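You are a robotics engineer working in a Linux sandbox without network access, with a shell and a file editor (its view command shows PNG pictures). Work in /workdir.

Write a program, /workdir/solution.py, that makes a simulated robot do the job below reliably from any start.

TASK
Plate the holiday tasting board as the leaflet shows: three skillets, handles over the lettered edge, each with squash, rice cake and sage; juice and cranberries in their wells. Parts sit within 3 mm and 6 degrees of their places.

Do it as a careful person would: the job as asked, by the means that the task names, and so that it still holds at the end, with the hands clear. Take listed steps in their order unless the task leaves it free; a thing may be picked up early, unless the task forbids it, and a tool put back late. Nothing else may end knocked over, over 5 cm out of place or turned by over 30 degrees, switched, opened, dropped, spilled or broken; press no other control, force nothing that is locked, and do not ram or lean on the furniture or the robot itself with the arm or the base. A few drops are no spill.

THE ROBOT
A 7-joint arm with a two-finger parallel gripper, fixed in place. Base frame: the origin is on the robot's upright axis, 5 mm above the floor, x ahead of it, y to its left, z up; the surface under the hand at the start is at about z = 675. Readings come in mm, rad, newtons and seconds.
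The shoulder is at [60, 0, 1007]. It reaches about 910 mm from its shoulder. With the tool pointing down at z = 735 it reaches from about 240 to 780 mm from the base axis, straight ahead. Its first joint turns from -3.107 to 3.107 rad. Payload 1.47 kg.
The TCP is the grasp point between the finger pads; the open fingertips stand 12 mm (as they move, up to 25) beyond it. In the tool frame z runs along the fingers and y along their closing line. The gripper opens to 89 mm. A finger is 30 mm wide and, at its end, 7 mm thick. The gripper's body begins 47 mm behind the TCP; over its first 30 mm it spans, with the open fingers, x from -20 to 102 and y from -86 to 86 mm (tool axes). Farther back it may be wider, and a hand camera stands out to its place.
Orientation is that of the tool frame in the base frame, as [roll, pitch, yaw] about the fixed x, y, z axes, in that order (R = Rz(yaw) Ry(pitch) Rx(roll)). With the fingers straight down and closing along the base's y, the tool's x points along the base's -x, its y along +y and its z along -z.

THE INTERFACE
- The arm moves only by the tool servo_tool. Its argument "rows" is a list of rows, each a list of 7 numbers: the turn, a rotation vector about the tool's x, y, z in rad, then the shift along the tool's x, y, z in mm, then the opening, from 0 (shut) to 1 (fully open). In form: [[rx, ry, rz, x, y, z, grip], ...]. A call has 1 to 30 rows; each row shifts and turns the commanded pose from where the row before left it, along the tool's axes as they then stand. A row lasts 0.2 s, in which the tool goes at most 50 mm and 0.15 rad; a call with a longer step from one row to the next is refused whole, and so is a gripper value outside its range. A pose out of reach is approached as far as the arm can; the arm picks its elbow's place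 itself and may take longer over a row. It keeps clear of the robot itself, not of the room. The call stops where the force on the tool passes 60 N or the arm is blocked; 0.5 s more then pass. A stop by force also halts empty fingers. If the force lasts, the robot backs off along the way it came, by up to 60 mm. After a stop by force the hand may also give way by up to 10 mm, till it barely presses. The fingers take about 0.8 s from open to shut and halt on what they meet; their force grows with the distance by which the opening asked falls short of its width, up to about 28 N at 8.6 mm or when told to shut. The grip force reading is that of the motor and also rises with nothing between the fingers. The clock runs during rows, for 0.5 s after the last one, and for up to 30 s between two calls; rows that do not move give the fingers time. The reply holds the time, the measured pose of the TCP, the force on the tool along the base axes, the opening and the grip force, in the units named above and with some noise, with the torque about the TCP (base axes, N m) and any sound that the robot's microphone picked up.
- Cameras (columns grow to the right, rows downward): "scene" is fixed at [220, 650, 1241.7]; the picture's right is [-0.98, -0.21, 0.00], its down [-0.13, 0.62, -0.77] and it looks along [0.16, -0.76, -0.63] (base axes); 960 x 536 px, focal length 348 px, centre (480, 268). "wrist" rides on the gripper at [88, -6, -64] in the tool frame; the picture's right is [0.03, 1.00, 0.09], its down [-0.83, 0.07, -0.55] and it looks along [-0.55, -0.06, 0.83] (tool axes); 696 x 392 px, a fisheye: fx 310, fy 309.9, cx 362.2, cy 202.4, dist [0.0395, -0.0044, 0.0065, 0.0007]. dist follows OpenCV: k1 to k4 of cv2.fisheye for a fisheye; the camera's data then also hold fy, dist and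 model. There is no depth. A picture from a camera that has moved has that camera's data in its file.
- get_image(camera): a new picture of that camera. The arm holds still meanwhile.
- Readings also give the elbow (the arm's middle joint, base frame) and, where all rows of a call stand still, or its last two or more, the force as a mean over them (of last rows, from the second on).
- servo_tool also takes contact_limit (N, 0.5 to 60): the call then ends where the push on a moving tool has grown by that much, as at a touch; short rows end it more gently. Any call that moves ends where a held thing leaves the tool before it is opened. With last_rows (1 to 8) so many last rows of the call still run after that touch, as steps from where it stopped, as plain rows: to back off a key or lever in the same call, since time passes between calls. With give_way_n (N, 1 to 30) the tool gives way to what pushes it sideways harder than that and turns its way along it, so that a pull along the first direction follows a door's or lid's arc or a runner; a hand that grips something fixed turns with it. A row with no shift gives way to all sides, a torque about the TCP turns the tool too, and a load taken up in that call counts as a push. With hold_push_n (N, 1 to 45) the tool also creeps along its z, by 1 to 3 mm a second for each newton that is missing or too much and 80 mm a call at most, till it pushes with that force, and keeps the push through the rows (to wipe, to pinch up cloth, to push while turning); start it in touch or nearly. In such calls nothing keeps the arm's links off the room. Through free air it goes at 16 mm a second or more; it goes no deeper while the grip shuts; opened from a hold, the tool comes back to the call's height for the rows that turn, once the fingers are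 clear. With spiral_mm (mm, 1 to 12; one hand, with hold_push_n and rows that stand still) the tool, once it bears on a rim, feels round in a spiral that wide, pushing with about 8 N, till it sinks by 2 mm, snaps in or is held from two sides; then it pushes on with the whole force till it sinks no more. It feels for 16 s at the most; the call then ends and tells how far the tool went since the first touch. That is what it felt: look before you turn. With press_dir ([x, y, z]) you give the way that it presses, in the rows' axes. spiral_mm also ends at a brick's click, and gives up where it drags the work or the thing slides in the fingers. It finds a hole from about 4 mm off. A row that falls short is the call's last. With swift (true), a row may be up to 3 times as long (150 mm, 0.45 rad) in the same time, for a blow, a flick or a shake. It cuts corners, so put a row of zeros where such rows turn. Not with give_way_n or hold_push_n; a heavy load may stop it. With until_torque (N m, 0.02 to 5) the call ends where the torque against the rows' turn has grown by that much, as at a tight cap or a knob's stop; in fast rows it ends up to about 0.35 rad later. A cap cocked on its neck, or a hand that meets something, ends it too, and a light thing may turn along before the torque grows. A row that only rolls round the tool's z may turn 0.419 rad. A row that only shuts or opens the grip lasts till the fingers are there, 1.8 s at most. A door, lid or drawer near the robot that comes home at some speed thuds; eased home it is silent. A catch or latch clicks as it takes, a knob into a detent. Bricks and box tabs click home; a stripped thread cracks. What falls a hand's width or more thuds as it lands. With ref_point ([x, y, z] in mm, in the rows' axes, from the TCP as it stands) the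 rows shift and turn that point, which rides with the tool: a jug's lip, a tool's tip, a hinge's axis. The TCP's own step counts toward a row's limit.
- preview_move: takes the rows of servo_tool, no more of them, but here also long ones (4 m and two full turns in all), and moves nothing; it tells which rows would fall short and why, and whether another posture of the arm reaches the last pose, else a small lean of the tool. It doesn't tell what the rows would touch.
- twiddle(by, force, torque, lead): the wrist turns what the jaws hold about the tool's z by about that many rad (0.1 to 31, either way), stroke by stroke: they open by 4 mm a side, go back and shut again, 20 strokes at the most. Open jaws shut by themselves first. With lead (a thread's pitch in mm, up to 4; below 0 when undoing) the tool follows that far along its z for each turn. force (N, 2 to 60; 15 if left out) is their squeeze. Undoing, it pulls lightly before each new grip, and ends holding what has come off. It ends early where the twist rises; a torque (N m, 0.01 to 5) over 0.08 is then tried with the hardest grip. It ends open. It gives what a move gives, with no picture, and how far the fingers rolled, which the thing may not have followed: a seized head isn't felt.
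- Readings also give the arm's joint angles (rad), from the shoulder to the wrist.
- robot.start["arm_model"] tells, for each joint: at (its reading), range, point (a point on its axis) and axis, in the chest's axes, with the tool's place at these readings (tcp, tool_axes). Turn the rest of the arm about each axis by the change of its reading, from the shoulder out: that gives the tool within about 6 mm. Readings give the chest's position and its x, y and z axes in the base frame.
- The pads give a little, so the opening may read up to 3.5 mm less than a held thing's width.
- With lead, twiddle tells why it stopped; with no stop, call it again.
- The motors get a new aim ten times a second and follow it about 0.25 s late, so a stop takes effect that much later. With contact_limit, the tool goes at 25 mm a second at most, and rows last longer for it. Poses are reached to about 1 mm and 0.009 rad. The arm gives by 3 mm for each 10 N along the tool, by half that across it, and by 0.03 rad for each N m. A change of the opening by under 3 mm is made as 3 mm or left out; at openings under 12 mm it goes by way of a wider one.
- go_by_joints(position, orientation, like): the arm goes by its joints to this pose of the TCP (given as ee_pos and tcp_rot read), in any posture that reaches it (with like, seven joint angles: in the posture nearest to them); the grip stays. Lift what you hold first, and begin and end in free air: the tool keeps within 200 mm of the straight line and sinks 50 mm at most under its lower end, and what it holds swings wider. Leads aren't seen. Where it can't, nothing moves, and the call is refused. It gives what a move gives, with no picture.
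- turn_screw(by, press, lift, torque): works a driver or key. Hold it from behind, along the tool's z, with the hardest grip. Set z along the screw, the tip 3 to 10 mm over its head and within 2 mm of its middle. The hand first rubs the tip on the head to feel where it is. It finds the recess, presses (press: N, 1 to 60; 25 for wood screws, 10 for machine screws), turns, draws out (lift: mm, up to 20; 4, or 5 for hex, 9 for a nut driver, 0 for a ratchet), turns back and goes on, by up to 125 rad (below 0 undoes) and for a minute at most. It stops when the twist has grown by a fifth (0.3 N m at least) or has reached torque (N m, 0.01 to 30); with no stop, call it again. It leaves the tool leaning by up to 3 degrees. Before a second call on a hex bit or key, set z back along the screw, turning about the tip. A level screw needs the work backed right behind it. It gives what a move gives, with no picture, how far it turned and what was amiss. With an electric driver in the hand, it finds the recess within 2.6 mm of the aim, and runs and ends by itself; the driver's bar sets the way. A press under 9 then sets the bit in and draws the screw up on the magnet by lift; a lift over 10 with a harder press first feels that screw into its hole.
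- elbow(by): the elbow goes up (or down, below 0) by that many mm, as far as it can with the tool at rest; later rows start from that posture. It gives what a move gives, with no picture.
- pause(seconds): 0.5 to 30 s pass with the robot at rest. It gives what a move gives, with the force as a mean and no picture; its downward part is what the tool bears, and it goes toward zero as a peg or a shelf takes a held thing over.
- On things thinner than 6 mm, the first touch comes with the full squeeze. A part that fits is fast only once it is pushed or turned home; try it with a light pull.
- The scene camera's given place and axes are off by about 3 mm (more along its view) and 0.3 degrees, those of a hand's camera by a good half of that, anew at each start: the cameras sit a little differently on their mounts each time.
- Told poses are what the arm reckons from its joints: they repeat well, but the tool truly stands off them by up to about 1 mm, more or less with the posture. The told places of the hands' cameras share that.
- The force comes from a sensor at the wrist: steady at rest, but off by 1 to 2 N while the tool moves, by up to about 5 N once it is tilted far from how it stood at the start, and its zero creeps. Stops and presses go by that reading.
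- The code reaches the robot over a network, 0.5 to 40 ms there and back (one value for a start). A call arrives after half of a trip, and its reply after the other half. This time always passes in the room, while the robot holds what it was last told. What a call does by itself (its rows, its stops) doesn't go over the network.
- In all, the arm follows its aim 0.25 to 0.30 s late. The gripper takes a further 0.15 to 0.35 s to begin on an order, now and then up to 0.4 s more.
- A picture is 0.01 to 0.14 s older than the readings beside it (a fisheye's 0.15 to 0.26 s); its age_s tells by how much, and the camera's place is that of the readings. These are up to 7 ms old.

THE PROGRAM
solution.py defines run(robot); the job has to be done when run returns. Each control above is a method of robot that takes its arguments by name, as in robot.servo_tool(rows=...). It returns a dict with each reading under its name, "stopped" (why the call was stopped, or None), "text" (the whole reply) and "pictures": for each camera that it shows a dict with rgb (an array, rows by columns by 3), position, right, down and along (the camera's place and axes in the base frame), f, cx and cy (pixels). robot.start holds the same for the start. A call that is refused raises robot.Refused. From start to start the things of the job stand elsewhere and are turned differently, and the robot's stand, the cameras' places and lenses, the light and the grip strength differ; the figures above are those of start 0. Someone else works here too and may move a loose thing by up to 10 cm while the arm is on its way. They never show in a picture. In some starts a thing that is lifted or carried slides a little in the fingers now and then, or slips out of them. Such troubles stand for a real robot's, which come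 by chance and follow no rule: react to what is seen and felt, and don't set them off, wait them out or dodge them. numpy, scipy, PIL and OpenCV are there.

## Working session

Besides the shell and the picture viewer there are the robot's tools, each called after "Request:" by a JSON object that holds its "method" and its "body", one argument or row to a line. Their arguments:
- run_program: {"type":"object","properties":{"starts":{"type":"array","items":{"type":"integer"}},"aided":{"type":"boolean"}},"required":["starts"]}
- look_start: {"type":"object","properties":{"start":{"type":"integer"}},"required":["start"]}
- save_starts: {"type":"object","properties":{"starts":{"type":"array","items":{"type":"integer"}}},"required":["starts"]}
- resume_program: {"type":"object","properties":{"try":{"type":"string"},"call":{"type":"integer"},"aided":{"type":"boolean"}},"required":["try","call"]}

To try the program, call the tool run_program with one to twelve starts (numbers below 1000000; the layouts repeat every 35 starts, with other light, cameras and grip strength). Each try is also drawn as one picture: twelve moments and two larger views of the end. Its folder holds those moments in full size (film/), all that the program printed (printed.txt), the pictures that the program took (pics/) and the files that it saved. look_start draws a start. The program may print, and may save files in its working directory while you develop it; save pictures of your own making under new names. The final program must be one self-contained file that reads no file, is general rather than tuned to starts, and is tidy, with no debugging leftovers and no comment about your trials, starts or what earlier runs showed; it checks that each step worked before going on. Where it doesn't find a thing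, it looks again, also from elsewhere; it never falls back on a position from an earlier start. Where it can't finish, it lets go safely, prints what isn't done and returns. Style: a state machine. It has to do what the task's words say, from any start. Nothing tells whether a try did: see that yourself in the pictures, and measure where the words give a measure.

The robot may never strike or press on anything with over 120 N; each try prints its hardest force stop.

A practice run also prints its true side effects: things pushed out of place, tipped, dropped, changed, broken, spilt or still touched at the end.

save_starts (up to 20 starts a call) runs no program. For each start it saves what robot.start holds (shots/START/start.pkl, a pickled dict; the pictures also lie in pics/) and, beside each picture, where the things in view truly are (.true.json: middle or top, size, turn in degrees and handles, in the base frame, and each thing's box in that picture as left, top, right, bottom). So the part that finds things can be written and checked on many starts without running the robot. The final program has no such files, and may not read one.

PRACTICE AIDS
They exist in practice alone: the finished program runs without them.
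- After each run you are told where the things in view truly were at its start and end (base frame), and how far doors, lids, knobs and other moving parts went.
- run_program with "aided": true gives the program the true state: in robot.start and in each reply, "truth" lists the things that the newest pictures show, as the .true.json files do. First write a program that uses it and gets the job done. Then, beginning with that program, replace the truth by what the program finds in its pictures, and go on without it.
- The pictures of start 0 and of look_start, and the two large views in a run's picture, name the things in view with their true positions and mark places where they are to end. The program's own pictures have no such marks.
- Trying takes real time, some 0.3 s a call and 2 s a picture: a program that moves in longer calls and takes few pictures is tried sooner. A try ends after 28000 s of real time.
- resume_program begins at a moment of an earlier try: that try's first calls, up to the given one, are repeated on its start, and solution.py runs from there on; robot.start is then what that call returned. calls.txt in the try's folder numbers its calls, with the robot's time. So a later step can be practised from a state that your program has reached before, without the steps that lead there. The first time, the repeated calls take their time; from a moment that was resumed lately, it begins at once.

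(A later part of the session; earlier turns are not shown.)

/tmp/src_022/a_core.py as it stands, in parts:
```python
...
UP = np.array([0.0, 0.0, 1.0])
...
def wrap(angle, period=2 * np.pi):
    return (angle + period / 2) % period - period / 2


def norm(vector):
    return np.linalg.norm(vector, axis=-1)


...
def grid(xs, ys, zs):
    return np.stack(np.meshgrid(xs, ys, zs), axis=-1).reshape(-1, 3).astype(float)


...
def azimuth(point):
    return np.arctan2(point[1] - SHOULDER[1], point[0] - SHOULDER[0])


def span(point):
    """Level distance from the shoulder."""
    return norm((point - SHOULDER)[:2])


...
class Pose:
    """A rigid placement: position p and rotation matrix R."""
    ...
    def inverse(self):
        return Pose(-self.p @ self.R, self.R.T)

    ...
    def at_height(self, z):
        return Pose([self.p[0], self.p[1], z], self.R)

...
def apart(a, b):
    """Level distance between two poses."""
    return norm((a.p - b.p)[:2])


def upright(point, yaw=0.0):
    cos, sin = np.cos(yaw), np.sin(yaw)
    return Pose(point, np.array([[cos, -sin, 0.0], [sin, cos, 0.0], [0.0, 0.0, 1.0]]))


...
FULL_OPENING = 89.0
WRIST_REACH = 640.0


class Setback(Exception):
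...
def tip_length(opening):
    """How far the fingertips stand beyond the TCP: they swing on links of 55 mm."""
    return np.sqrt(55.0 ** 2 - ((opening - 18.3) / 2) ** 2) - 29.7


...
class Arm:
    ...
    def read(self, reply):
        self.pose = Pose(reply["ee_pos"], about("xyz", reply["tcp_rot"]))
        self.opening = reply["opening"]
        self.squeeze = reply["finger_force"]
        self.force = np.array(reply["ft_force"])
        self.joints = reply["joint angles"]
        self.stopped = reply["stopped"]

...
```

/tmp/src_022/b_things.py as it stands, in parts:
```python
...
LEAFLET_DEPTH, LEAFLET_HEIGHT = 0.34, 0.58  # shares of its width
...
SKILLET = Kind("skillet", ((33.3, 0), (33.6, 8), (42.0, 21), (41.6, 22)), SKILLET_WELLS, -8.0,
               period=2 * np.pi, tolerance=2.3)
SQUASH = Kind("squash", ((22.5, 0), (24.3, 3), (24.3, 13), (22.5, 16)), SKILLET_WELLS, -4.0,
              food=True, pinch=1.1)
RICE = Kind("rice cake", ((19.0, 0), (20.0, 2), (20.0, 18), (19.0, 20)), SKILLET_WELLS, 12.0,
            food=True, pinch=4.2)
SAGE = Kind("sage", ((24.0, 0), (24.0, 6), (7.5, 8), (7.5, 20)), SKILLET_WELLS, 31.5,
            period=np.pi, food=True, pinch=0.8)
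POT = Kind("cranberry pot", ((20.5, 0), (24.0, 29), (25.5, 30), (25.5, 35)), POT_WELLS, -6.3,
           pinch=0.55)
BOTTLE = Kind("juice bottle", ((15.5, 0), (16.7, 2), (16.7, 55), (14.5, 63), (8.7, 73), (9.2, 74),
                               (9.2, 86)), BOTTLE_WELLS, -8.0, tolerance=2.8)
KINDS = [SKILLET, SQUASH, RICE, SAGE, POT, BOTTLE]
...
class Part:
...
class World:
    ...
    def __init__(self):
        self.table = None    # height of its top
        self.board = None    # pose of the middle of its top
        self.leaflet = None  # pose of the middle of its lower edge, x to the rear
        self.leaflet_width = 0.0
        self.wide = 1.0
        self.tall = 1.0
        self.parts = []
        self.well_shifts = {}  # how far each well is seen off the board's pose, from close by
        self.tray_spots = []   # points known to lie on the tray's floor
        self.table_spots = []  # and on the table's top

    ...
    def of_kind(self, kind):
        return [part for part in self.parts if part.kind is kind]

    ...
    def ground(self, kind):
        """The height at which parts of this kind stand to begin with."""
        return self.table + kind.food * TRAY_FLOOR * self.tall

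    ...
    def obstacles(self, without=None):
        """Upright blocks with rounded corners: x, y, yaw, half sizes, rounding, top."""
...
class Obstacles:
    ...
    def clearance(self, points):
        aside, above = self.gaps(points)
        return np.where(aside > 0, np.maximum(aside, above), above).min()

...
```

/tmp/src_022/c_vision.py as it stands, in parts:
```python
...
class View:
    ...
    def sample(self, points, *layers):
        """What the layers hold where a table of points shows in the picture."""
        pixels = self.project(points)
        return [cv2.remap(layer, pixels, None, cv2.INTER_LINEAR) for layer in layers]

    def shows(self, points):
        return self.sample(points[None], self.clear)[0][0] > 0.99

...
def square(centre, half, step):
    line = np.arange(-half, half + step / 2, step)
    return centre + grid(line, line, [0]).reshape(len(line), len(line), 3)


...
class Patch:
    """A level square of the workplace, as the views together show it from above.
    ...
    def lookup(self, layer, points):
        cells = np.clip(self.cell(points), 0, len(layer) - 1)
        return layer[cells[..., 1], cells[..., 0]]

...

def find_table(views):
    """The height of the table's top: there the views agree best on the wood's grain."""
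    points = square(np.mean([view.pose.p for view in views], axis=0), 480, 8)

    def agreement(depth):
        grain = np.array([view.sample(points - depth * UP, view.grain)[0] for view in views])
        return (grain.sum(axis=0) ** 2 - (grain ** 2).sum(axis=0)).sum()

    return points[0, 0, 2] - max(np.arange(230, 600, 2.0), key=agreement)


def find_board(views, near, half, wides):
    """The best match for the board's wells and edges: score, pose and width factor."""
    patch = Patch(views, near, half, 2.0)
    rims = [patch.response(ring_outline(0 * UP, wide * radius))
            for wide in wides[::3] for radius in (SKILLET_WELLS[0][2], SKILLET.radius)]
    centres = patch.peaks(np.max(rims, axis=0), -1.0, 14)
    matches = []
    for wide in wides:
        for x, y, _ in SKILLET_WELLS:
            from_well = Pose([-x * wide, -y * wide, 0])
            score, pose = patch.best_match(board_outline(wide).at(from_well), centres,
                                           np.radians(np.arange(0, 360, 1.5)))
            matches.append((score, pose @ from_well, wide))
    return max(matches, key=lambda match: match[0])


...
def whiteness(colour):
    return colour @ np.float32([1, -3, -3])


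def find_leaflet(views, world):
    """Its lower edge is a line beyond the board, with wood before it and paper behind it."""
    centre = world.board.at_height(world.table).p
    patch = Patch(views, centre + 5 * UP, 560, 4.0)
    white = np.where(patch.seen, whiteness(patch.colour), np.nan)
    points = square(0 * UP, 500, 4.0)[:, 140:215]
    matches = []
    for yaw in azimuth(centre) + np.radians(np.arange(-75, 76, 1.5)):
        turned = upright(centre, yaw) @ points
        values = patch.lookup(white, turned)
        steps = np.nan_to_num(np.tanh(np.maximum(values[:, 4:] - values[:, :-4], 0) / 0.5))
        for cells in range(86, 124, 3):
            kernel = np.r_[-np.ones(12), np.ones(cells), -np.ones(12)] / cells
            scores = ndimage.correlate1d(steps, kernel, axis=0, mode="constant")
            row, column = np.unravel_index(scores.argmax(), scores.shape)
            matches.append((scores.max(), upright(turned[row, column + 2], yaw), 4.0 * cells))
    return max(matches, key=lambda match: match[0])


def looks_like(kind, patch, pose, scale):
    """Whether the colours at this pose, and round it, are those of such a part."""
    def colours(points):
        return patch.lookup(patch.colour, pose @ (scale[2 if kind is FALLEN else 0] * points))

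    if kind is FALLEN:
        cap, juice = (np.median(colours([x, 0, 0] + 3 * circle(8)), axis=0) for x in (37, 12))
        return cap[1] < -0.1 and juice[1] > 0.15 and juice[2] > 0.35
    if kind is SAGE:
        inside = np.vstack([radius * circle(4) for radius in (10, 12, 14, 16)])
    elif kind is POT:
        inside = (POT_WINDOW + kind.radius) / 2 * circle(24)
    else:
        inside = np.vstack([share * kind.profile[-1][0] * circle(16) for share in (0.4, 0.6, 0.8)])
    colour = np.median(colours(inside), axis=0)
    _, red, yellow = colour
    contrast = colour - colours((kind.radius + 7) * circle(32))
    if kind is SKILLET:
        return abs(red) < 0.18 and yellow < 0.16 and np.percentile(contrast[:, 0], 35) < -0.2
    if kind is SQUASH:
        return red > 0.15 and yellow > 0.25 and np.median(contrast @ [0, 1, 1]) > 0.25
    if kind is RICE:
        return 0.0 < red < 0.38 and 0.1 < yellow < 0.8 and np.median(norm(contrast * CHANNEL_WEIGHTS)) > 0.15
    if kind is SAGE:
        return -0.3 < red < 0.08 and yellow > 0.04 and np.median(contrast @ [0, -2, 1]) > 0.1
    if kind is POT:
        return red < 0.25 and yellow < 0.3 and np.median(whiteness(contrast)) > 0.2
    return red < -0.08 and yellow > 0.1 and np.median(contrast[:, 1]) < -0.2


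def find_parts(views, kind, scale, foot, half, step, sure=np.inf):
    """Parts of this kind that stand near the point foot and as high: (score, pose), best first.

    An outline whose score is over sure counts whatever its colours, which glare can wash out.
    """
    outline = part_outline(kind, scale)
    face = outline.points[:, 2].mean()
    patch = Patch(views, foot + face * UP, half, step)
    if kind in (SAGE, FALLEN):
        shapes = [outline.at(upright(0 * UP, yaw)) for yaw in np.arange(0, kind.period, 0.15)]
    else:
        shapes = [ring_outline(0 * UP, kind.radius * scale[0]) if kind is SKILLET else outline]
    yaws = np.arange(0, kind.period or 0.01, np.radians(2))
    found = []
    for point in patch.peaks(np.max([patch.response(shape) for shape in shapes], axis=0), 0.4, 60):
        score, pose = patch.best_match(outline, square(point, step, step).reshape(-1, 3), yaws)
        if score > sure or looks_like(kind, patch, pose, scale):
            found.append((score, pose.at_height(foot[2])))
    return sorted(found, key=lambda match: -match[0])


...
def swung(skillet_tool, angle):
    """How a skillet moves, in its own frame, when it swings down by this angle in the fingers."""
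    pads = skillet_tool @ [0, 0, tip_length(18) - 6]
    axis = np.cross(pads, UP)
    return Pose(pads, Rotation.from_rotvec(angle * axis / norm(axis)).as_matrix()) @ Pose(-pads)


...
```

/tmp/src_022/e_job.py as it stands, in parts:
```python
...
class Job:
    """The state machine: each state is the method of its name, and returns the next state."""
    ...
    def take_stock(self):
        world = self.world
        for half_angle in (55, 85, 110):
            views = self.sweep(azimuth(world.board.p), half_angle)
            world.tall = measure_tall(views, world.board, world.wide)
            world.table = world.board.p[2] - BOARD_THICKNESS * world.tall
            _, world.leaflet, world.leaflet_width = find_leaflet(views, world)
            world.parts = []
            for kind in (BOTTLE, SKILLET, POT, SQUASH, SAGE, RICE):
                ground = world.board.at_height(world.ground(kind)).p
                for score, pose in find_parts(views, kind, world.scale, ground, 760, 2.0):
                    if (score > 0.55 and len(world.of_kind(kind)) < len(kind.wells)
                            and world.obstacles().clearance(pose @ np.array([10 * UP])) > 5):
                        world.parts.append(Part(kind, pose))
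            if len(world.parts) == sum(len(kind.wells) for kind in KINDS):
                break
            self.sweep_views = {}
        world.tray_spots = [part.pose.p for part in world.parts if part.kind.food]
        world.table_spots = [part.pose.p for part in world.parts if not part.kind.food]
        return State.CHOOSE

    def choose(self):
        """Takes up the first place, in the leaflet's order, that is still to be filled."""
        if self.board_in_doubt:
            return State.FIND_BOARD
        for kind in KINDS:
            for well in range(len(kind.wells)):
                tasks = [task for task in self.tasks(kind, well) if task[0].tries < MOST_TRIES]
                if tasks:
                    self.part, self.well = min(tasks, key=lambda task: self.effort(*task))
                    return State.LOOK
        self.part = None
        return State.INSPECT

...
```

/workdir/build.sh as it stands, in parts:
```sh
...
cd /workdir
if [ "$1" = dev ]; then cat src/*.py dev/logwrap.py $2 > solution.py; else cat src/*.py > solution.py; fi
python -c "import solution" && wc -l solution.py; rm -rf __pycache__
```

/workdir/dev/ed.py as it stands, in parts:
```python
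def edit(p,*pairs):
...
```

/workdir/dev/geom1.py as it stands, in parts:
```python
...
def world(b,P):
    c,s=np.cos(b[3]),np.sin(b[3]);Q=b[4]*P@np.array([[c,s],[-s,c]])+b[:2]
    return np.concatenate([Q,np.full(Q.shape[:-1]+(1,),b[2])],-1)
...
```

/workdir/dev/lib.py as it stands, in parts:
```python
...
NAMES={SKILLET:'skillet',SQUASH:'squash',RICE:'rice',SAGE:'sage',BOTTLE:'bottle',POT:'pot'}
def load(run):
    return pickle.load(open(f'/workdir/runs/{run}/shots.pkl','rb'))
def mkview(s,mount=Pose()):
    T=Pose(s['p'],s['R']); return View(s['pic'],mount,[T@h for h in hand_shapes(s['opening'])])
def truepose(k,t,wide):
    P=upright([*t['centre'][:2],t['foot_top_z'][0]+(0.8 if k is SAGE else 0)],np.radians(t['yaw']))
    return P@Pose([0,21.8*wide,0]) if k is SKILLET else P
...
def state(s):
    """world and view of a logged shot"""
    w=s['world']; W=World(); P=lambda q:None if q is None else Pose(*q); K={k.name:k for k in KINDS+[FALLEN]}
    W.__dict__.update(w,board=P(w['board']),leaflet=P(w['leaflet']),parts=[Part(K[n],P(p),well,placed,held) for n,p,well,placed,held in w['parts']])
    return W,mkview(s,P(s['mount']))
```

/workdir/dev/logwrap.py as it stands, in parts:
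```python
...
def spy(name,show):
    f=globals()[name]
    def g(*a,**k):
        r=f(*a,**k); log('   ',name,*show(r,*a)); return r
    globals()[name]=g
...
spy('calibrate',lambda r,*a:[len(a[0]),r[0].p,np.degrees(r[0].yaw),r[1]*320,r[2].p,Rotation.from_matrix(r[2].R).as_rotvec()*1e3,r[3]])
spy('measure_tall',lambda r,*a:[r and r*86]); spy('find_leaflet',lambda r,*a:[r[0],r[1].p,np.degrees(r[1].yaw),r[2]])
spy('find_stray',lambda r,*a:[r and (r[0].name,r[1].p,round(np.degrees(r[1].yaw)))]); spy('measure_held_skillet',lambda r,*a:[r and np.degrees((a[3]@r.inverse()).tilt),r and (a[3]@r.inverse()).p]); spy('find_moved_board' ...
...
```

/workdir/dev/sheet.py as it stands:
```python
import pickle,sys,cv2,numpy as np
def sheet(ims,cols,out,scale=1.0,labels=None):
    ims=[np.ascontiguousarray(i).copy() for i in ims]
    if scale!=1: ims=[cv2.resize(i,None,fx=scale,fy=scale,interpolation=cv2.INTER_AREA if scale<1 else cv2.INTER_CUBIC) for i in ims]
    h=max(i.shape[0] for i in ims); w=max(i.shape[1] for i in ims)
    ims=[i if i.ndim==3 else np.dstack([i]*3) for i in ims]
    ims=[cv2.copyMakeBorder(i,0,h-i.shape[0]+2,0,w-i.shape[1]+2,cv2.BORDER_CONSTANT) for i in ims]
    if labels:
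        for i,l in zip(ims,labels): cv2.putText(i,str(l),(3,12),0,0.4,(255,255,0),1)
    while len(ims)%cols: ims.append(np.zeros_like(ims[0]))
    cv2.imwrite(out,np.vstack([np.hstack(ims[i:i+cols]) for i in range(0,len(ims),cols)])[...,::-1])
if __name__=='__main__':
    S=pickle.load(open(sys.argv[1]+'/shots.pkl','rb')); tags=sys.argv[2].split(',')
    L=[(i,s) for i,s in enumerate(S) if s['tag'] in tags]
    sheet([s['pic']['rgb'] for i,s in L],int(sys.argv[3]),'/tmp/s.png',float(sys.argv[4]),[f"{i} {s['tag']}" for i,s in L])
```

View /tmp/s.png

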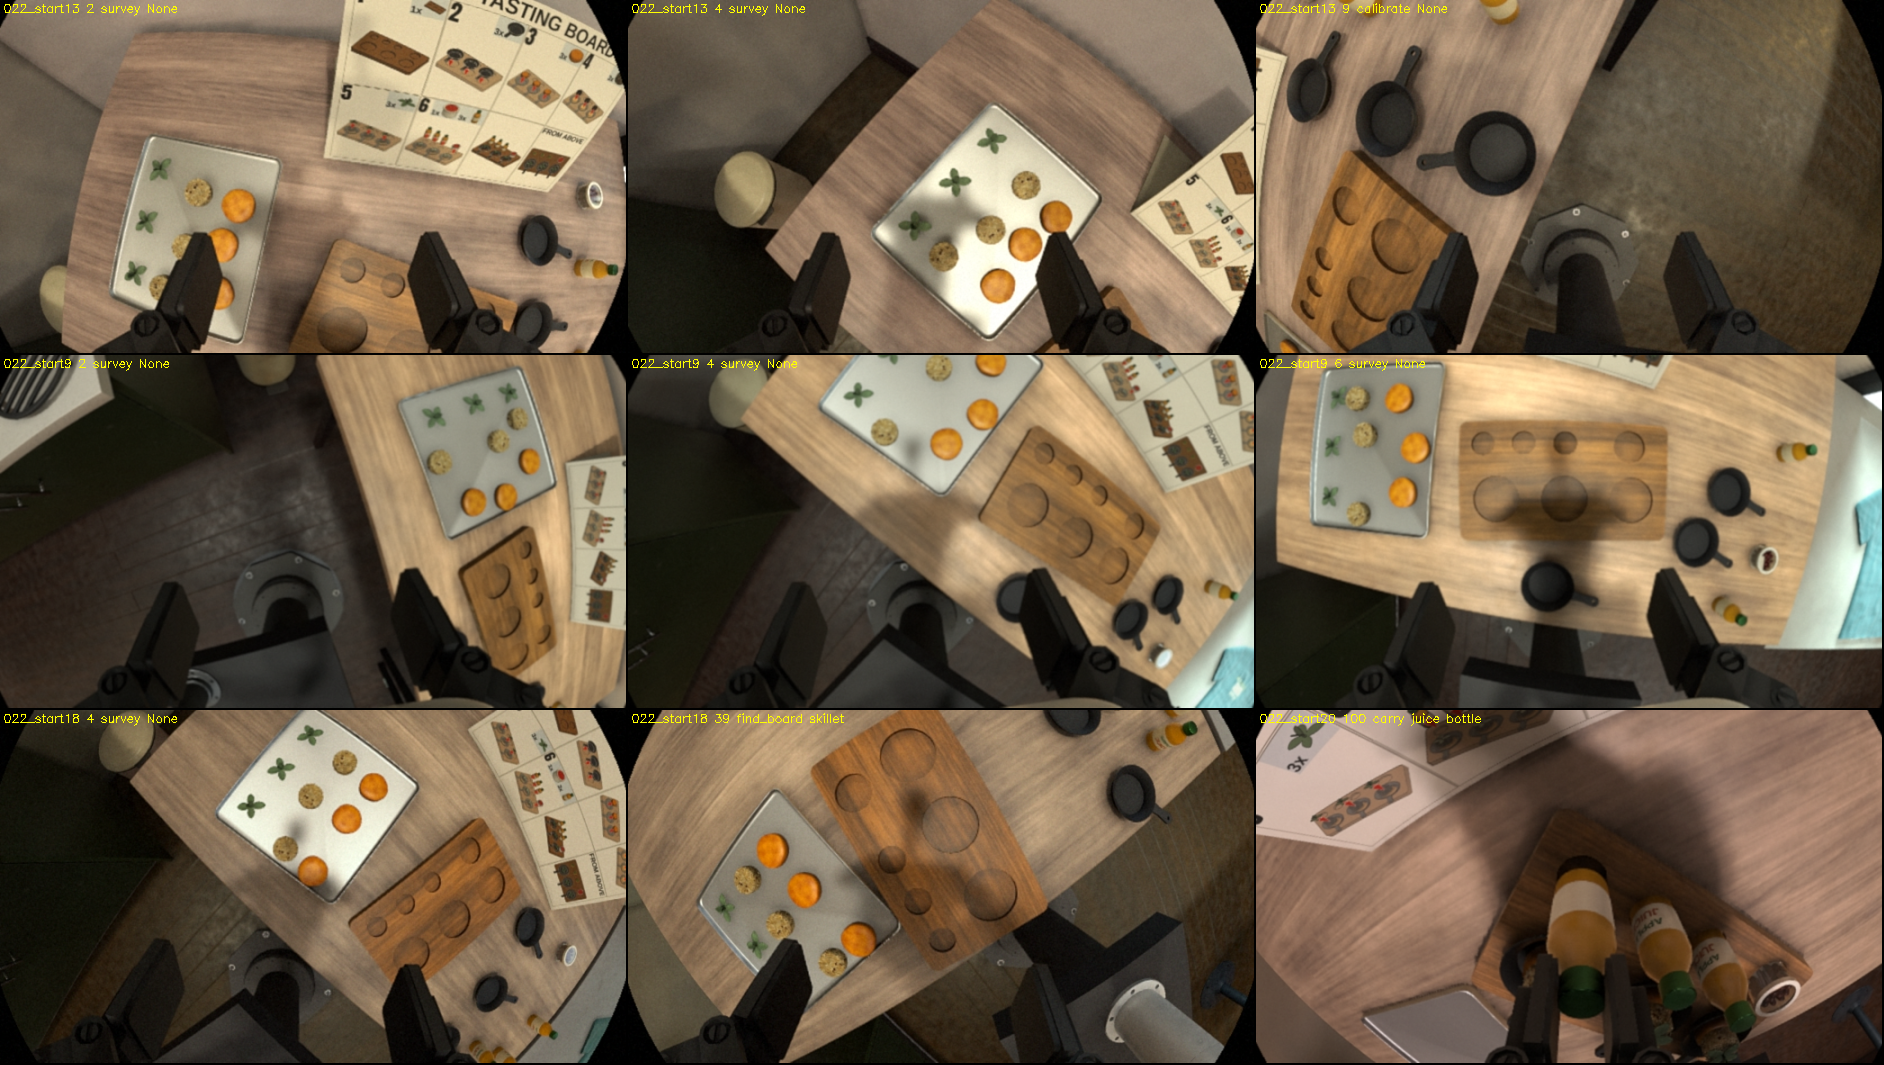

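```bash
cd /workdir
cd dev && cat > mksweeps.py <<'EOF'
"""collect first sweeps of all logged runs into /tmp/sw/*.pkl"""
from lib import *
import os
os.makedirs('/tmp/sw',exist_ok=True)
for pat in sys.argv[1:]:
  for d in sorted(glob.glob(f'/workdir/runs/{pat}*')):
    run=os.path.basename(d); S=load(run)
    sw=[s for s in S if s['tag'] in('survey','calibrate')][:-3]; first=next(s for s in S if s['tag']=='look')
    pickle.dump((sw,first),open(f'/tmp/sw/{run}.pkl','wb'))
EOF
python mksweeps.py 018_start14 018_start16 020 021 022; rm /tmp/sw/021_start15.pkl /tmp/sw/021_start24.pkl; cat >> lib.py <<'EOF'
def sweeps(sel=slice(None)):
    import os
    for f in sorted(glob.glob('/tmp/sw/*.pkl'))[sel]:
        sw,first=pickle.load(open(f,'rb')); W,_=state(first)
        yield os.path.basename(f)[:-4],W,[mkview(s,Pose(*first['mount'])) for s in sw],max((s['truth'] or [] for s in sw),key=len)
EOF
cat > t14.py <<'EOF'
from lib import *
for run,W,V,T in sweeps(slice(int(sys.argv[1]),None,2)):
    out=[]
    for k in (BOTTLE,SKILLET,POT,SQUASH,SAGE,RICE):
        F=find_parts(V,k,W.scale,W.board.at_height(W.ground(k)).p,760,2.0)
        tp=[truepose(k,t,W.wide) for t in T if NAMES[k] in t['name']] or [F[0][1]]
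        g=[max([s for s,p in F if apart(p,q)<8] or [0]) for q in tp]; b=[(s,p) for s,p in F if all(apart(p,q)>8 for q in tp)]
        def what(p):
            t=min(T,key=lambda t:norm((np.array(t['centre'])-p.p)[:2])); return t['name'].split()[-2][:4] if norm((np.array(t['centre'])-p.p)[:2])<30 else 'r%d'%span(p.p)
        out.append('%s %.2f'%(k.name[:4],min(g))+''.join('/%.2f:%s'%(s,what(p)) for s,p in b[:2] if s>0.5))
    print(run[4:],len(T),' '.join(out),flush=True)
EOF
(python t14.py 0 > /tmp/o1.txt & python t14.py 1 > /tmp/o2.txt; wait); cat /tmp/o1.txt /tmp/o2.txt
```

```text
start14 16 juic 0.83 skil 0.85 cran 0.86 squa 0.95/0.65:rice/0.55:rice sage 0.78 rice 0.88/0.75:r796
start22 16 juic 0.89 skil 0.90 cran 0.85 squa 0.95 sage 0.80 rice 0.83/0.74:squa/0.72:r315
start5 16 juic 0.88 skil 0.87 cran 0.95 squa 0.96/0.67:rice/0.65:rice sage 0.70 rice 0.81/0.58:r297
start0 16 juic 0.80 skil 0.89 cran 0.94 squa 0.95/0.67:rice/0.64:rice sage 0.76 rice 0.83/0.58:r374/0.51:juic
start10 16 juic 0.81 skil 0.87 cran 0.93/0.53:mini squa 0.96/0.68:rice sage 0.78 rice 0.84/0.59:juic/0.52:r420
start19 16 juic 0.85 skil 0.75 cran 0.95 squa 0.96/0.63:r840/0.58:rice sage 0.81 rice 0.83
start6 16 juic 0.85 skil 0.93 cran 0.94 squa 0.97/0.81:r590 sage 0.78 rice 0.82/0.55:r331/0.50:r367
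start12 16 juic 0.92 skil 0.89 cran 0.94 squa 0.95/0.71:rice/0.54:rice sage 0.79 rice 0.83/0.63:juic/0.57:r906
start15 16 juic 0.85 skil 0.85 cran 0.91 squa 0.95 sage 0.75 rice 0.77/0.70:squa/0.69:squa
start18 16 juic 0.90 skil 0.89 cran 0.90 squa 0.95/0.75:rice/0.72:rice sage 0.76 rice 0.86/0.82:r1114/0.62:r1015
start20 16 juic 0.90 skil 0.92 cran 0.88/0.53:rice squa 0.96/0.70:rice/0.67:rice sage 0.81 rice 0.85/0.59:juic
start24 16 juic 0.78 skil 0.87 cran 0.90 squa 0.95 sage 0.79 rice 0.82/0.73:squa
start9 16 juic 0.86 skil 0.90 cran 0.92/0.50:r333 squa 0.96/0.68:r1049 sage 0.67 rice 0.80/0.80:r1061/0.52:r234
start16 16 juic 0.87 skil 0.88 cran 0.95 squa 0.96/0.69:rice/0.57:rice sage 0.75 rice 0.77/0.59:juic/0.53:r1027
start3 16 juic 0.68 skil 0.92 cran 0.90 squa 0.96/0.72:rice/0.70:rice sage 0.78 rice 0.83/0.55:r296/0.51:juic
start7 16 juic 0.83 skil 0.85 cran 0.86 squa 0.94/0.71:rice/0.60:rice sage 0.80 rice 0.85
start1 16 juic 0.89 skil 0.89 cran 0.92 squa 0.95/0.60:rice/0.57:rice sage 0.84 rice 0.87
start11 16 juic 0.81 skil 0.90 cran 0.92 squa 0.95/0.66:rice/0.66:rice sage 0.77 rice 0.85
start21 16 juic 0.78 skil 0.89 cran 0.96 squa 0.96 sage 0.74 rice 0.82/0.75:squa/0.51:r524
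start8 16 juic 0.86 skil 0.90 cran 0.94 squa 0.96/0.72:rice/0.66:rice sage 0.76 rice 0.81
start13 16 juic 0.84 skil 0.89 cran 0.90 squa 0.96/0.71:rice/0.55:rice sage 0.73 rice 0.81/0.72:r861/0.57:r1185
start17 16 juic 0.79 skil 0.91 cran 0.93/0.51:mini squa 0.97/0.72:rice/0.71:rice sage 0.68 rice 0.80/0.62:juic
start2 16 juic 0.82 skil 0.89 cran 0.91 squa 0.94 sage 0.70 rice 0.79/0.66:squa/0.52:juic
start23 16 juic 0.89 skil 0.88 cran 0.90 squa 0.94/0.70:rice/0.66:rice sage 0.83 rice 0.83/0.58:juic
start4 16 juic 0.74 skil 0.91 cran 0.87 squa 0.96/0.73:rice/0.69:rice sage 0.72 rice 0.82/0.58:juic/0.55:r235
```

```bash
cd /workdir/dev && cat > t15.py <<'EOF'
from lib import *
def cands(views, world):
    centre = world.board.at_height(world.table).p
    patch = Patch(views, centre + 5 * UP, 560, 4.0)
    white = np.where(patch.seen, whiteness(patch.colour), np.nan)
    points = square(0 * UP, 500, 4.0)[:, 140:235]
    matches = []
    for yaw in azimuth(centre) + np.radians(np.arange(-75, 76, 1.5)):
        turned = upright(centre, yaw) @ points
        values = patch.lookup(white, turned)
        steps = np.nan_to_num(np.tanh(np.maximum(values[:, 4:] - values[:, :-4], 0) / 0.5))
        for cells in range(86, 124, 3):
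            kernel = np.r_[-np.ones(12), np.ones(cells), -np.ones(12)] / cells
            scores = ndimage.correlate1d(steps, kernel, axis=0, mode="constant")
            best=scores.max(0)
            for column in np.flatnonzero((best==ndimage.maximum_filter1d(best,9))&(best>0.4)):
                matches.append((best[column], upright(turned[scores[:,column].argmax(), column + 2], yaw), 4.0 * cells))
    out=[]
    for m in sorted(matches,key=lambda m:-m[0]):
        if all(abs((o[1].inverse()@m[1].p)[0])>25 or abs(wrap(o[1].yaw-m[1].yaw))>0.15 for o in out): out.append(m)
        if len(out)==6: break
    return out
def agree(views,pose,w,dx=0,dyaw=0,depth=LEAFLET_DEPTH):
    t=grid(np.linspace(.05,.7,40),np.linspace(-.47,.47,90),[0]).reshape(90,40,3)
    pts=(pose@upright([dx,0,0],dyaw))@(w*np.stack([t[...,0]*depth,t[...,1],t[...,0]*LEAFLET_HEIGHT],-1))
    g=np.array([v.sample(pts,v.grain)[0] for v in views]); c=np.array([v.sample(pts,v.clear)[0] for v in views])
    return (g.sum(0)**2-(g**2).sum(0)).sum()/((c.sum(0)**2-(c**2).sum(0)).sum()+500)
if __name__=='__main__':
  for run,W,V,T in sweeps(slice(int(sys.argv[1]),None,2)):
    out=[]
    for s,p,w in cands(V,W)[:4]:
        a=max((agree(V,p,w,dx,0,d),dx,d) for dx in range(-12,13,3) for d in (0.2,0.25,0.3,0.34,0.4))
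        out.append('%.2f (%d %d %d° %d) a%.2f/%.2f,%d,%.2f'%(s,*p.p[:2],np.degrees(p.yaw),w,agree(V,p,w),*a))
    print(run[9:],' | '.join(out),flush=True)
EOF
(python t15.py 0 > /tmp/o1.txt & python t15.py 1 > /tmp/o2.txt; wait); cat /tmp/o1.txt /tmp/o2.txt
```

```text
14 0.97 (705 84 6° 404) a0.52/0.56,-6,0.40 | 0.86 (538 26 8° 344) a0.02/0.04,-9,0.20 | 0.67 (786 74 8° 488) a0.01/0.02,12,0.40 | 0.61 (460 189 26° 416) a0.02/0.02,-6,0.20
22 0.94 (685 -40 -5° 428) a0.50/0.52,-9,0.40 | 0.87 (536 -85 -23° 344) a0.02/0.04,-9,0.25 | 0.65 (760 -74 1° 392) a0.01/0.02,9,0.30 | 0.65 (753 -193 -8° 356) a0.02/0.02,9,0.20
5 0.99 (669 -128 -14° 476) a0.30/0.49,-3,0.40 | 0.94 (638 -10 -6° 368) a0.08/0.15,-9,0.20 | 0.79 (541 250 66° 344) a0.01/0.06,-3,0.20 | 0.77 (737 -233 -12° 416) a0.02/0.04,-3,0.25
0 0.98 (746 150 6° 416) a0.53/0.53,0,0.34 | 0.65 (837 78 14° 344) a0.00/0.01,6,0.40 | 0.62 (845 106 5° 356) a0.02/0.04,12,0.40 | 0.61 (725 0 8° 344) a0.07/0.11,12,0.40
10 0.95 (669 -165 -7° 416) a0.33/0.54,-6,0.34 | 0.89 (460 -219 -45° 344) a0.02/0.05,-9,0.34 | 0.71 (495 -12 40° 344) a0.02/0.04,-6,0.34 | 0.68 (432 -215 -33° 344) a0.03/0.03,-9,0.20
19 0.97 (612 73 -2° 464) a0.41/0.47,-3,0.34 | 0.65 (849 101 -26° 344) a0.02/0.03,9,0.30 | 0.64 (890 320 -3° 380) a0.01/0.02,3,0.40 | 0.64 (684 17 2° 380) a0.02/0.03,0,0.30
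6 0.97 (416 548 44° 440) a0.43/0.46,-12,0.40 | 0.94 (196 481 123° 380) a0.02/0.12,-3,0.20 | 0.80 (369 553 33° 380) a0.11/0.16,-12,0.34 | 0.78 (182 536 132° 344) a0.02/0.05,12,0.40
12 0.96 (692 116 0° 392) a0.58/0.65,-3,0.34 | 0.94 (464 228 74° 344) a0.02/0.13,-12,0.20 | 0.70 (148 207 89° 356) a0.09/0.20,-6,0.20 | 0.66 (756 121 2° 404) a-0.01/0.01,3,0.40
15 0.98 (782 158 20° 428) a0.36/0.64,-9,0.34 | 0.66 (898 117 23° 344) a0.01/0.02,3,0.20 | 0.56 (927 46 14° 344) a-0.00/0.03,-12,0.20 | 0.56 (294 301 87° 404) a-0.00/0.02,12,0.20
18 0.93 (545 203 88° 344) a0.05/0.15,-9,0.20 | 0.91 (781 124 -6° 428) a0.45/0.63,-9,0.34 | 0.67 (702 43 5° 344) a0.05/0.15,-12,0.20 | 0.66 (1030 139 -27° 344) a-0.02/0.01,-12,0.20
20 0.93 (676 -100 -7° 380) a0.46/0.57,-3,0.34 | 0.85 (526 -122 -62° 356) a0.05/0.07,3,0.20 | 0.73 (569 92 24° 356) a0.02/0.05,-6,0.20 | 0.71 (734 -129 -5° 416) a0.02/0.02,0,0.34
24 0.96 (697 -8 0° 440) a0.29/0.52,-6,0.34 | 0.76 (608 -120 -13° 344) a0.04/0.06,0,0.25 | 0.66 (618 -11 -4° 344) a0.02/0.06,12,0.40 | 0.61 (511 -7 -7° 368) a0.02/0.06,-3,0.20
9 0.94 (713 181 -1° 368) a0.43/0.54,0,0.30 | 0.91 (618 118 10° 344) a0.02/0.11,-12,0.20 | 0.69 (790 131 4° 344) a0.01/0.02,-12,0.30 | 0.69 (580 264 19° 344) a0.03/0.08,-9,0.20
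16 0.98 (731 194 6° 476) a0.31/0.49,-3,0.30 | 0.81 (669 65 2° 344) a0.03/0.09,-12,0.20 | 0.70 (837 118 5° 344) a-0.01/0.03,12,0.40 | 0.62 (831 117 14° 404) a-0.01/0.01,9,0.34
3 0.98 (728 -44 -12° 440) a0.17/0.47,-6,0.30 | 0.82 (509 -168 -81° 344) a0.03/0.07,-12,0.25 | 0.72 (803 -184 -12° 344) a-0.01/0.01,-6,0.30 | 0.69 (667 -105 9° 356) a0.12/0.16,-12,0.30
7 0.98 (775 -107 -1° 392) a0.29/0.58,-9,0.34 | 0.94 (686 -118 0° 344) a0.07/0.11,-6,0.25 | 0.87 (1036 158 -7° 344) a0.06/0.20,-6,0.20 | 0.68 (696 -291 -88° 416) a0.03/0.06,-6,0.20
1 0.98 (654 -60 -5° 392) a0.61/0.61,0,0.34 | 0.83 (830 -453 -6° 380) a0.08/0.18,-9,0.20 | 0.77 (449 -245 -92° 344) a0.00/0.05,-6,0.25 | 0.68 (728 -73 -2° 344) a0.02/0.02,6,0.25
11 0.96 (681 -45 -12° 404) a0.35/0.49,-12,0.40 | 0.86 (612 -57 -1° 344) a0.06/0.06,0,0.34 | 0.73 (745 -128 -9° 344) a0.02/0.03,3,0.40 | 0.70 (944 -338 2° 404) a0.01/0.02,12,0.40
21 0.98 (694 -176 -10° 380) a0.41/0.51,-3,0.34 | 0.75 (956 72 -12° 344) a0.01/0.08,-9,0.20 | 0.68 (574 -136 -24° 344) a0.04/0.05,0,0.20 | 0.68 (774 -191 -7° 392) a0.00/0.03,-9,0.40
8 0.98 (760 129 19° 464) a0.31/0.57,-6,0.34 | 0.89 (455 372 85° 404) a0.02/0.05,-9,0.34 | 0.82 (678 174 5° 368) a0.12/0.13,-12,0.20 | 0.75 (883 489 0° 344) a-0.03/0.03,12,0.40
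13 0.92 (534 -220 -22° 416) a0.03/0.05,3,0.20 | 0.89 (701 -254 -8° 464) a0.51/0.54,-9,0.40 | 0.70 (768 -370 -4° 356) a-0.01/0.00,-12,0.20 | 0.57 (767 -403 4° 344) a-0.02/0.01,-12,0.20
17 0.98 (679 197 12° 392) a0.49/0.53,-12,0.40 | 0.91 (606 197 16° 344) a0.07/0.13,-12,0.20 | 0.81 (961 -89 9° 344) a0.09/0.17,-6,0.25 | 0.72 (418 404 96° 344) a0.03/0.10,-6,0.20
2 0.97 (769 -215 -13° 404) a0.38/0.54,-12,0.40 | 0.92 (1036 135 -6° 380) a0.08/0.36,-9,0.20 | 0.85 (756 -194 -4° 344) a0.31/0.38,12,0.40 | 0.71 (847 -316 -12° 380) a0.03/0.05,12,0.20
23 0.96 (783 -13 1° 380) a0.32/0.59,-9,0.34 | 0.66 (733 -19 0° 344) a0.07/0.12,-12,0.20 | 0.65 (972 399 3° 344) a0.10/0.24,-12,0.30 | 0.57 (757 -30 12° 368) a0.16/0.20,12,0.40
4 0.98 (726 114 12° 392) a0.46/0.52,-3,0.40 | 0.88 (604 93 7° 344) a0.05/0.14,-12,0.25 | 0.82 (444 293 84° 344) a0.02/0.06,0,0.25 | 0.70 (816 113 16° 416) a-0.00/0.01,-6,0.20
```

```bash
cd /workdir/dev && python - <<'EOF'
import pickle
s=pickle.load(open('../shots/0/start.pkl','rb')); m=s['arm_model']
print([j['range'] for j in m['joints']] if 'joints' in m else m)
from ed import edit
edit('src/c_vision.py',
(('def find_table(','def find_board('),'''def pair_sum(layers):
    """The sum of the products of each layer with each other one."""
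    return (np.sum(layers, axis=0) ** 2 - np.square(layers).sum(axis=0)).sum()


def find_table(views):
    """The height of the table's top: there the views agree best on the wood's grain."""
    points = square(np.mean([view.pose.p for view in views], axis=0), 480, 8)

    def agreement(depth):
        return pair_sum([view.sample(points - depth * UP, view.grain) for view in views])

    return points[0, 0, 2] - max(np.arange(230, 600, 2.0), key=agreement)


'''),
(('def find_leaflet(','def looks_like('),'''def paper_edges(views, centre):
    """Lines beyond this point with wood before them and white behind: (score, pose, length)."""
    patch = Patch(views, centre + 5 * UP, 560, 4.0)
    white = np.where(patch.seen, whiteness(patch.colour), np.nan)
    points = square(0 * UP, 500, 4.0)[:, 140:235]
    matches = []
    for yaw in azimuth(centre) + np.radians(np.arange(-75, 76, 1.5)):
        turned = upright(centre, yaw) @ points
        values = patch.lookup(white, turned)
        steps = np.nan_to_num(np.tanh(np.maximum(values[:, 4:] - values[:, :-4], 0) / 0.5))
        for cells in range(86, 124, 3):
            kernel = np.r_[-np.ones(12), np.ones(cells), -np.ones(12)] / cells
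            scores = ndimage.correlate1d(steps, kernel, axis=0, mode="constant")
            best, rows = scores.max(axis=0), scores.argmax(axis=0)
            matches += [(best[column], upright(turned[rows[column], column + 2], yaw), 4.0 * cells)
                        for column in np.flatnonzero(best == ndimage.maximum_filter1d(best, 21))]
    return sorted(matches, key=lambda match: -match[0])


def find_leaflet(views, world):
    """Its pose and width: over its lower edge the views agree on what the sloping face shows."""
    face = grid(np.linspace(0.05, 0.7, 40), np.linspace(-0.47, 0.47, 90), [0]).reshape(90, 40, 3)
    face = face @ [[LEAFLET_DEPTH, 0, LEAFLET_HEIGHT], [0, 1, 0], [0, 0, 0]]

    def agreement(points):
        grain, clear = zip(*[view.sample(points, view.grain, view.clear) for view in views])
        return pair_sum(grain) / (pair_sum(clear) + 500)

    matches = []
    for score, pose, width in paper_edges(views, world.board.at_height(world.table).p):
        if len(matches) < 10 and all(abs((other.inverse() @ pose.p)[0]) > 25
                                     or abs(wrap(other.yaw - pose.yaw)) > 0.3 for _, other, _ in matches):
            score += max(agreement(pose @ (width * face - [nearer, 0, 0])) for nearer in (0, 3, 6, 9))
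            matches.append((score, pose, width))
    return max(matches, key=lambda match: match[0])[1:]


'''),
('''        if score > sure or looks_like(kind, patch, pose, scale):''','''        if span(pose.p) < FARTHEST and (score > sure or looks_like(kind, patch, pose, scale)):'''),
('''    pads = skillet_tool @ [0, 0, tip_length(18) - 6]''','''    pads = skillet_tool @ [-10, 0, tip_length(18) - 6]'''),
)
edit('src/a_core.py',('WRIST_REACH = 640.0\n','WRIST_REACH = 640.0\nFARTHEST = 900.0  # nothing farther from the shoulder can be taken\n'))
edit('src/b_things.py',('''        self.parts = []
''','''        self.parts = []
        self.handles_slip = False  # a skillet has swung down when held by its handle
'''))
edit('src/e_job.py',
(("            _, world.leaflet, world.leaflet_width","            if len(world.parts) == sum"),'''            world.leaflet, world.leaflet_width = find_leaflet(views, world)
            self.list_parts(views)
'''),
('''    def choose(self):''','''    def list_parts(self, views):
        """The best matches have the first claim to a spot; the food lies together on the tray."""
        world, matches = self.world, []
        for kind in KINDS:
            ground = world.board.at_height(world.ground(kind)).p
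            matches += [(score, kind, pose)
                        for score, pose in find_parts(views, kind, world.scale, ground, 760, 2.0)]
        world.parts = []
        for score, kind, pose in sorted(matches, key=lambda match: -match[0]):
            food = [apart(part.pose, pose) for part in world.parts if part.kind.food and kind.food]
            if (score > 0.55 and len(world.of_kind(kind)) < len(kind.wells)
                    and min(food, default=0) < 230
                    and world.obstacles().clearance(pose @ np.array([10 * UP])) > 5):
                world.parts.append(Part(kind, pose))

    def choose(self):'''))
s=open('logwrap.py').read().replace("spy('find_leaflet',lambda r,*a:[r[0],r[1].p,np.degrees(r[1].yaw),r[2]])","spy('find_leaflet',lambda r,*a:[r[0].p,np.degrees(r[0].yaw),r[1]])"); open('logwrap.py','w').write(s)
EOF
cat > t16.py <<'EOF'
from lib import *
import os
for run,W,V,T in sweeps(slice(int(sys.argv[1]),None,2)):
    t0=time.time(); W.leaflet,W.leaflet_width=find_leaflet(V,W); t1=time.time()
    J=Job.__new__(Job); J.world=W; J.list_parts(V)
    bad=[(p.kind.name,p.pose.p) for p in W.parts if p.kind is not POT and min(apart(p.pose,truepose(p.kind,t,W.wide)) for t in T if NAMES[p.kind] in t['name'])>7]
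    print(run[9:],'%d %d %d° %d'%(*W.leaflet.p[:2],np.degrees(W.leaflet.yaw),W.leaflet_width),'%.1fs'%(t1-t0),len(W.parts),bad,end='; ',flush=True)
    P=lambda q:(q.p,q.R); os.makedirs('/tmp/worlds',exist_ok=True)
    pickle.dump(dict(table=W.table,board=P(W.board),leaflet=P(W.leaflet),leaflet_width=W.leaflet_width,wide=W.wide,tall=W.tall,parts=[(q.kind.name,P(q.pose)) for q in W.parts]),open(f'/tmp/worlds/{run[9:]}.pkl','wb'))
EOF
(python t16.py 0 > /tmp/o1.txt & python t16.py 1 > /tmp/o2.txt; wait); cat /tmp/o1.txt /tmp/o2.txt
```

```text
{'at': [1.6455, -0.72222, -1.54043, 2.04605, -0.7737, 1.23953, -2.718], 'range': [[-3.05433, 3.05433], [-2.02458, 2.05949], [-3.05433, 3.05433], [-0.05236, 3.15905], [-3.05433, 3.05433], [-1.65806, 3.10669], [-3.05433, 3.05433]], 'point': [[60.0, 0.0, 0.0], [60.0, 0.0, 0.0], [74.4, -193.1, 219.9], [126.7, -188.0, 220.9], [460.7, -97.1, 161.9], [460.7, -97.1, 161.9], [530.0, -65.9, 64.9]], 'axis': [[0.0, 0.0, 1.0], [-0.9972, -0.0746, 0.0], [0.0493, -0.6592, 0.7504], [-0.0862, 0.7457, 0.6607], [0.8623, 0.3881, -0.3254], [-0.4105, 0.9119, -0.0001], [-0.0002, -0.0002, -1.0]], 'slides': [False, False, False, False, False, False, False], 'tcp': [529.9, -65.9, -84.9], 'tool_axes': [[-1.0, 0.0006, 0.0002], [0.0006, 1.0, -0.0002], [-0.0002, -0.0002, -1.0]]}
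14 705 84 6° 404 1.7s 16 []; 22 685 -40 -5° 428 1.7s 16 []; 5 669 -128 -14° 476 1.7s 16 []; 0 746 150 6° 416 1.8s 16 []; 10 669 -165 -7° 416 1.7s 16 []; 19 612 73 -2° 464 1.8s 16 []; 6 416 548 44° 440 1.8s 16 []; 12 692 116 0° 392 1.9s 16 []; 15 782 158 20° 428 1.8s 16 []; 18 781 124 -6° 428 1.7s 16 []; 20 676 -100 -7° 380 1.7s 16 []; 24 697 -8 0° 440 1.7s 16 []; 9 713 181 -1° 368 1.8s 16 []; 16 731 194 6° 476 1.7s 16 []; 3 728 -44 -12° 440 1.7s 16 []; 7 775 -107 -1° 392 1.7s 16 []; 1 654 -60 -5° 392 1.8s 16 []; 11 681 -45 -12° 404 1.7s 16 []; 21 694 -176 -10° 380 1.8s 16 []; 8 760 129 19° 464 1.9s 16 []; 13 701 -254 -8° 464 1.9s 16 []; 17 679 197 12° 392 1.8s 16 []; 2 769 -215 -13° 404 1.7s 16 []; 23 783 -13 1° 380 1.6s 16 []; 4 726 114 12° 392 1.7s 16 []; 
```

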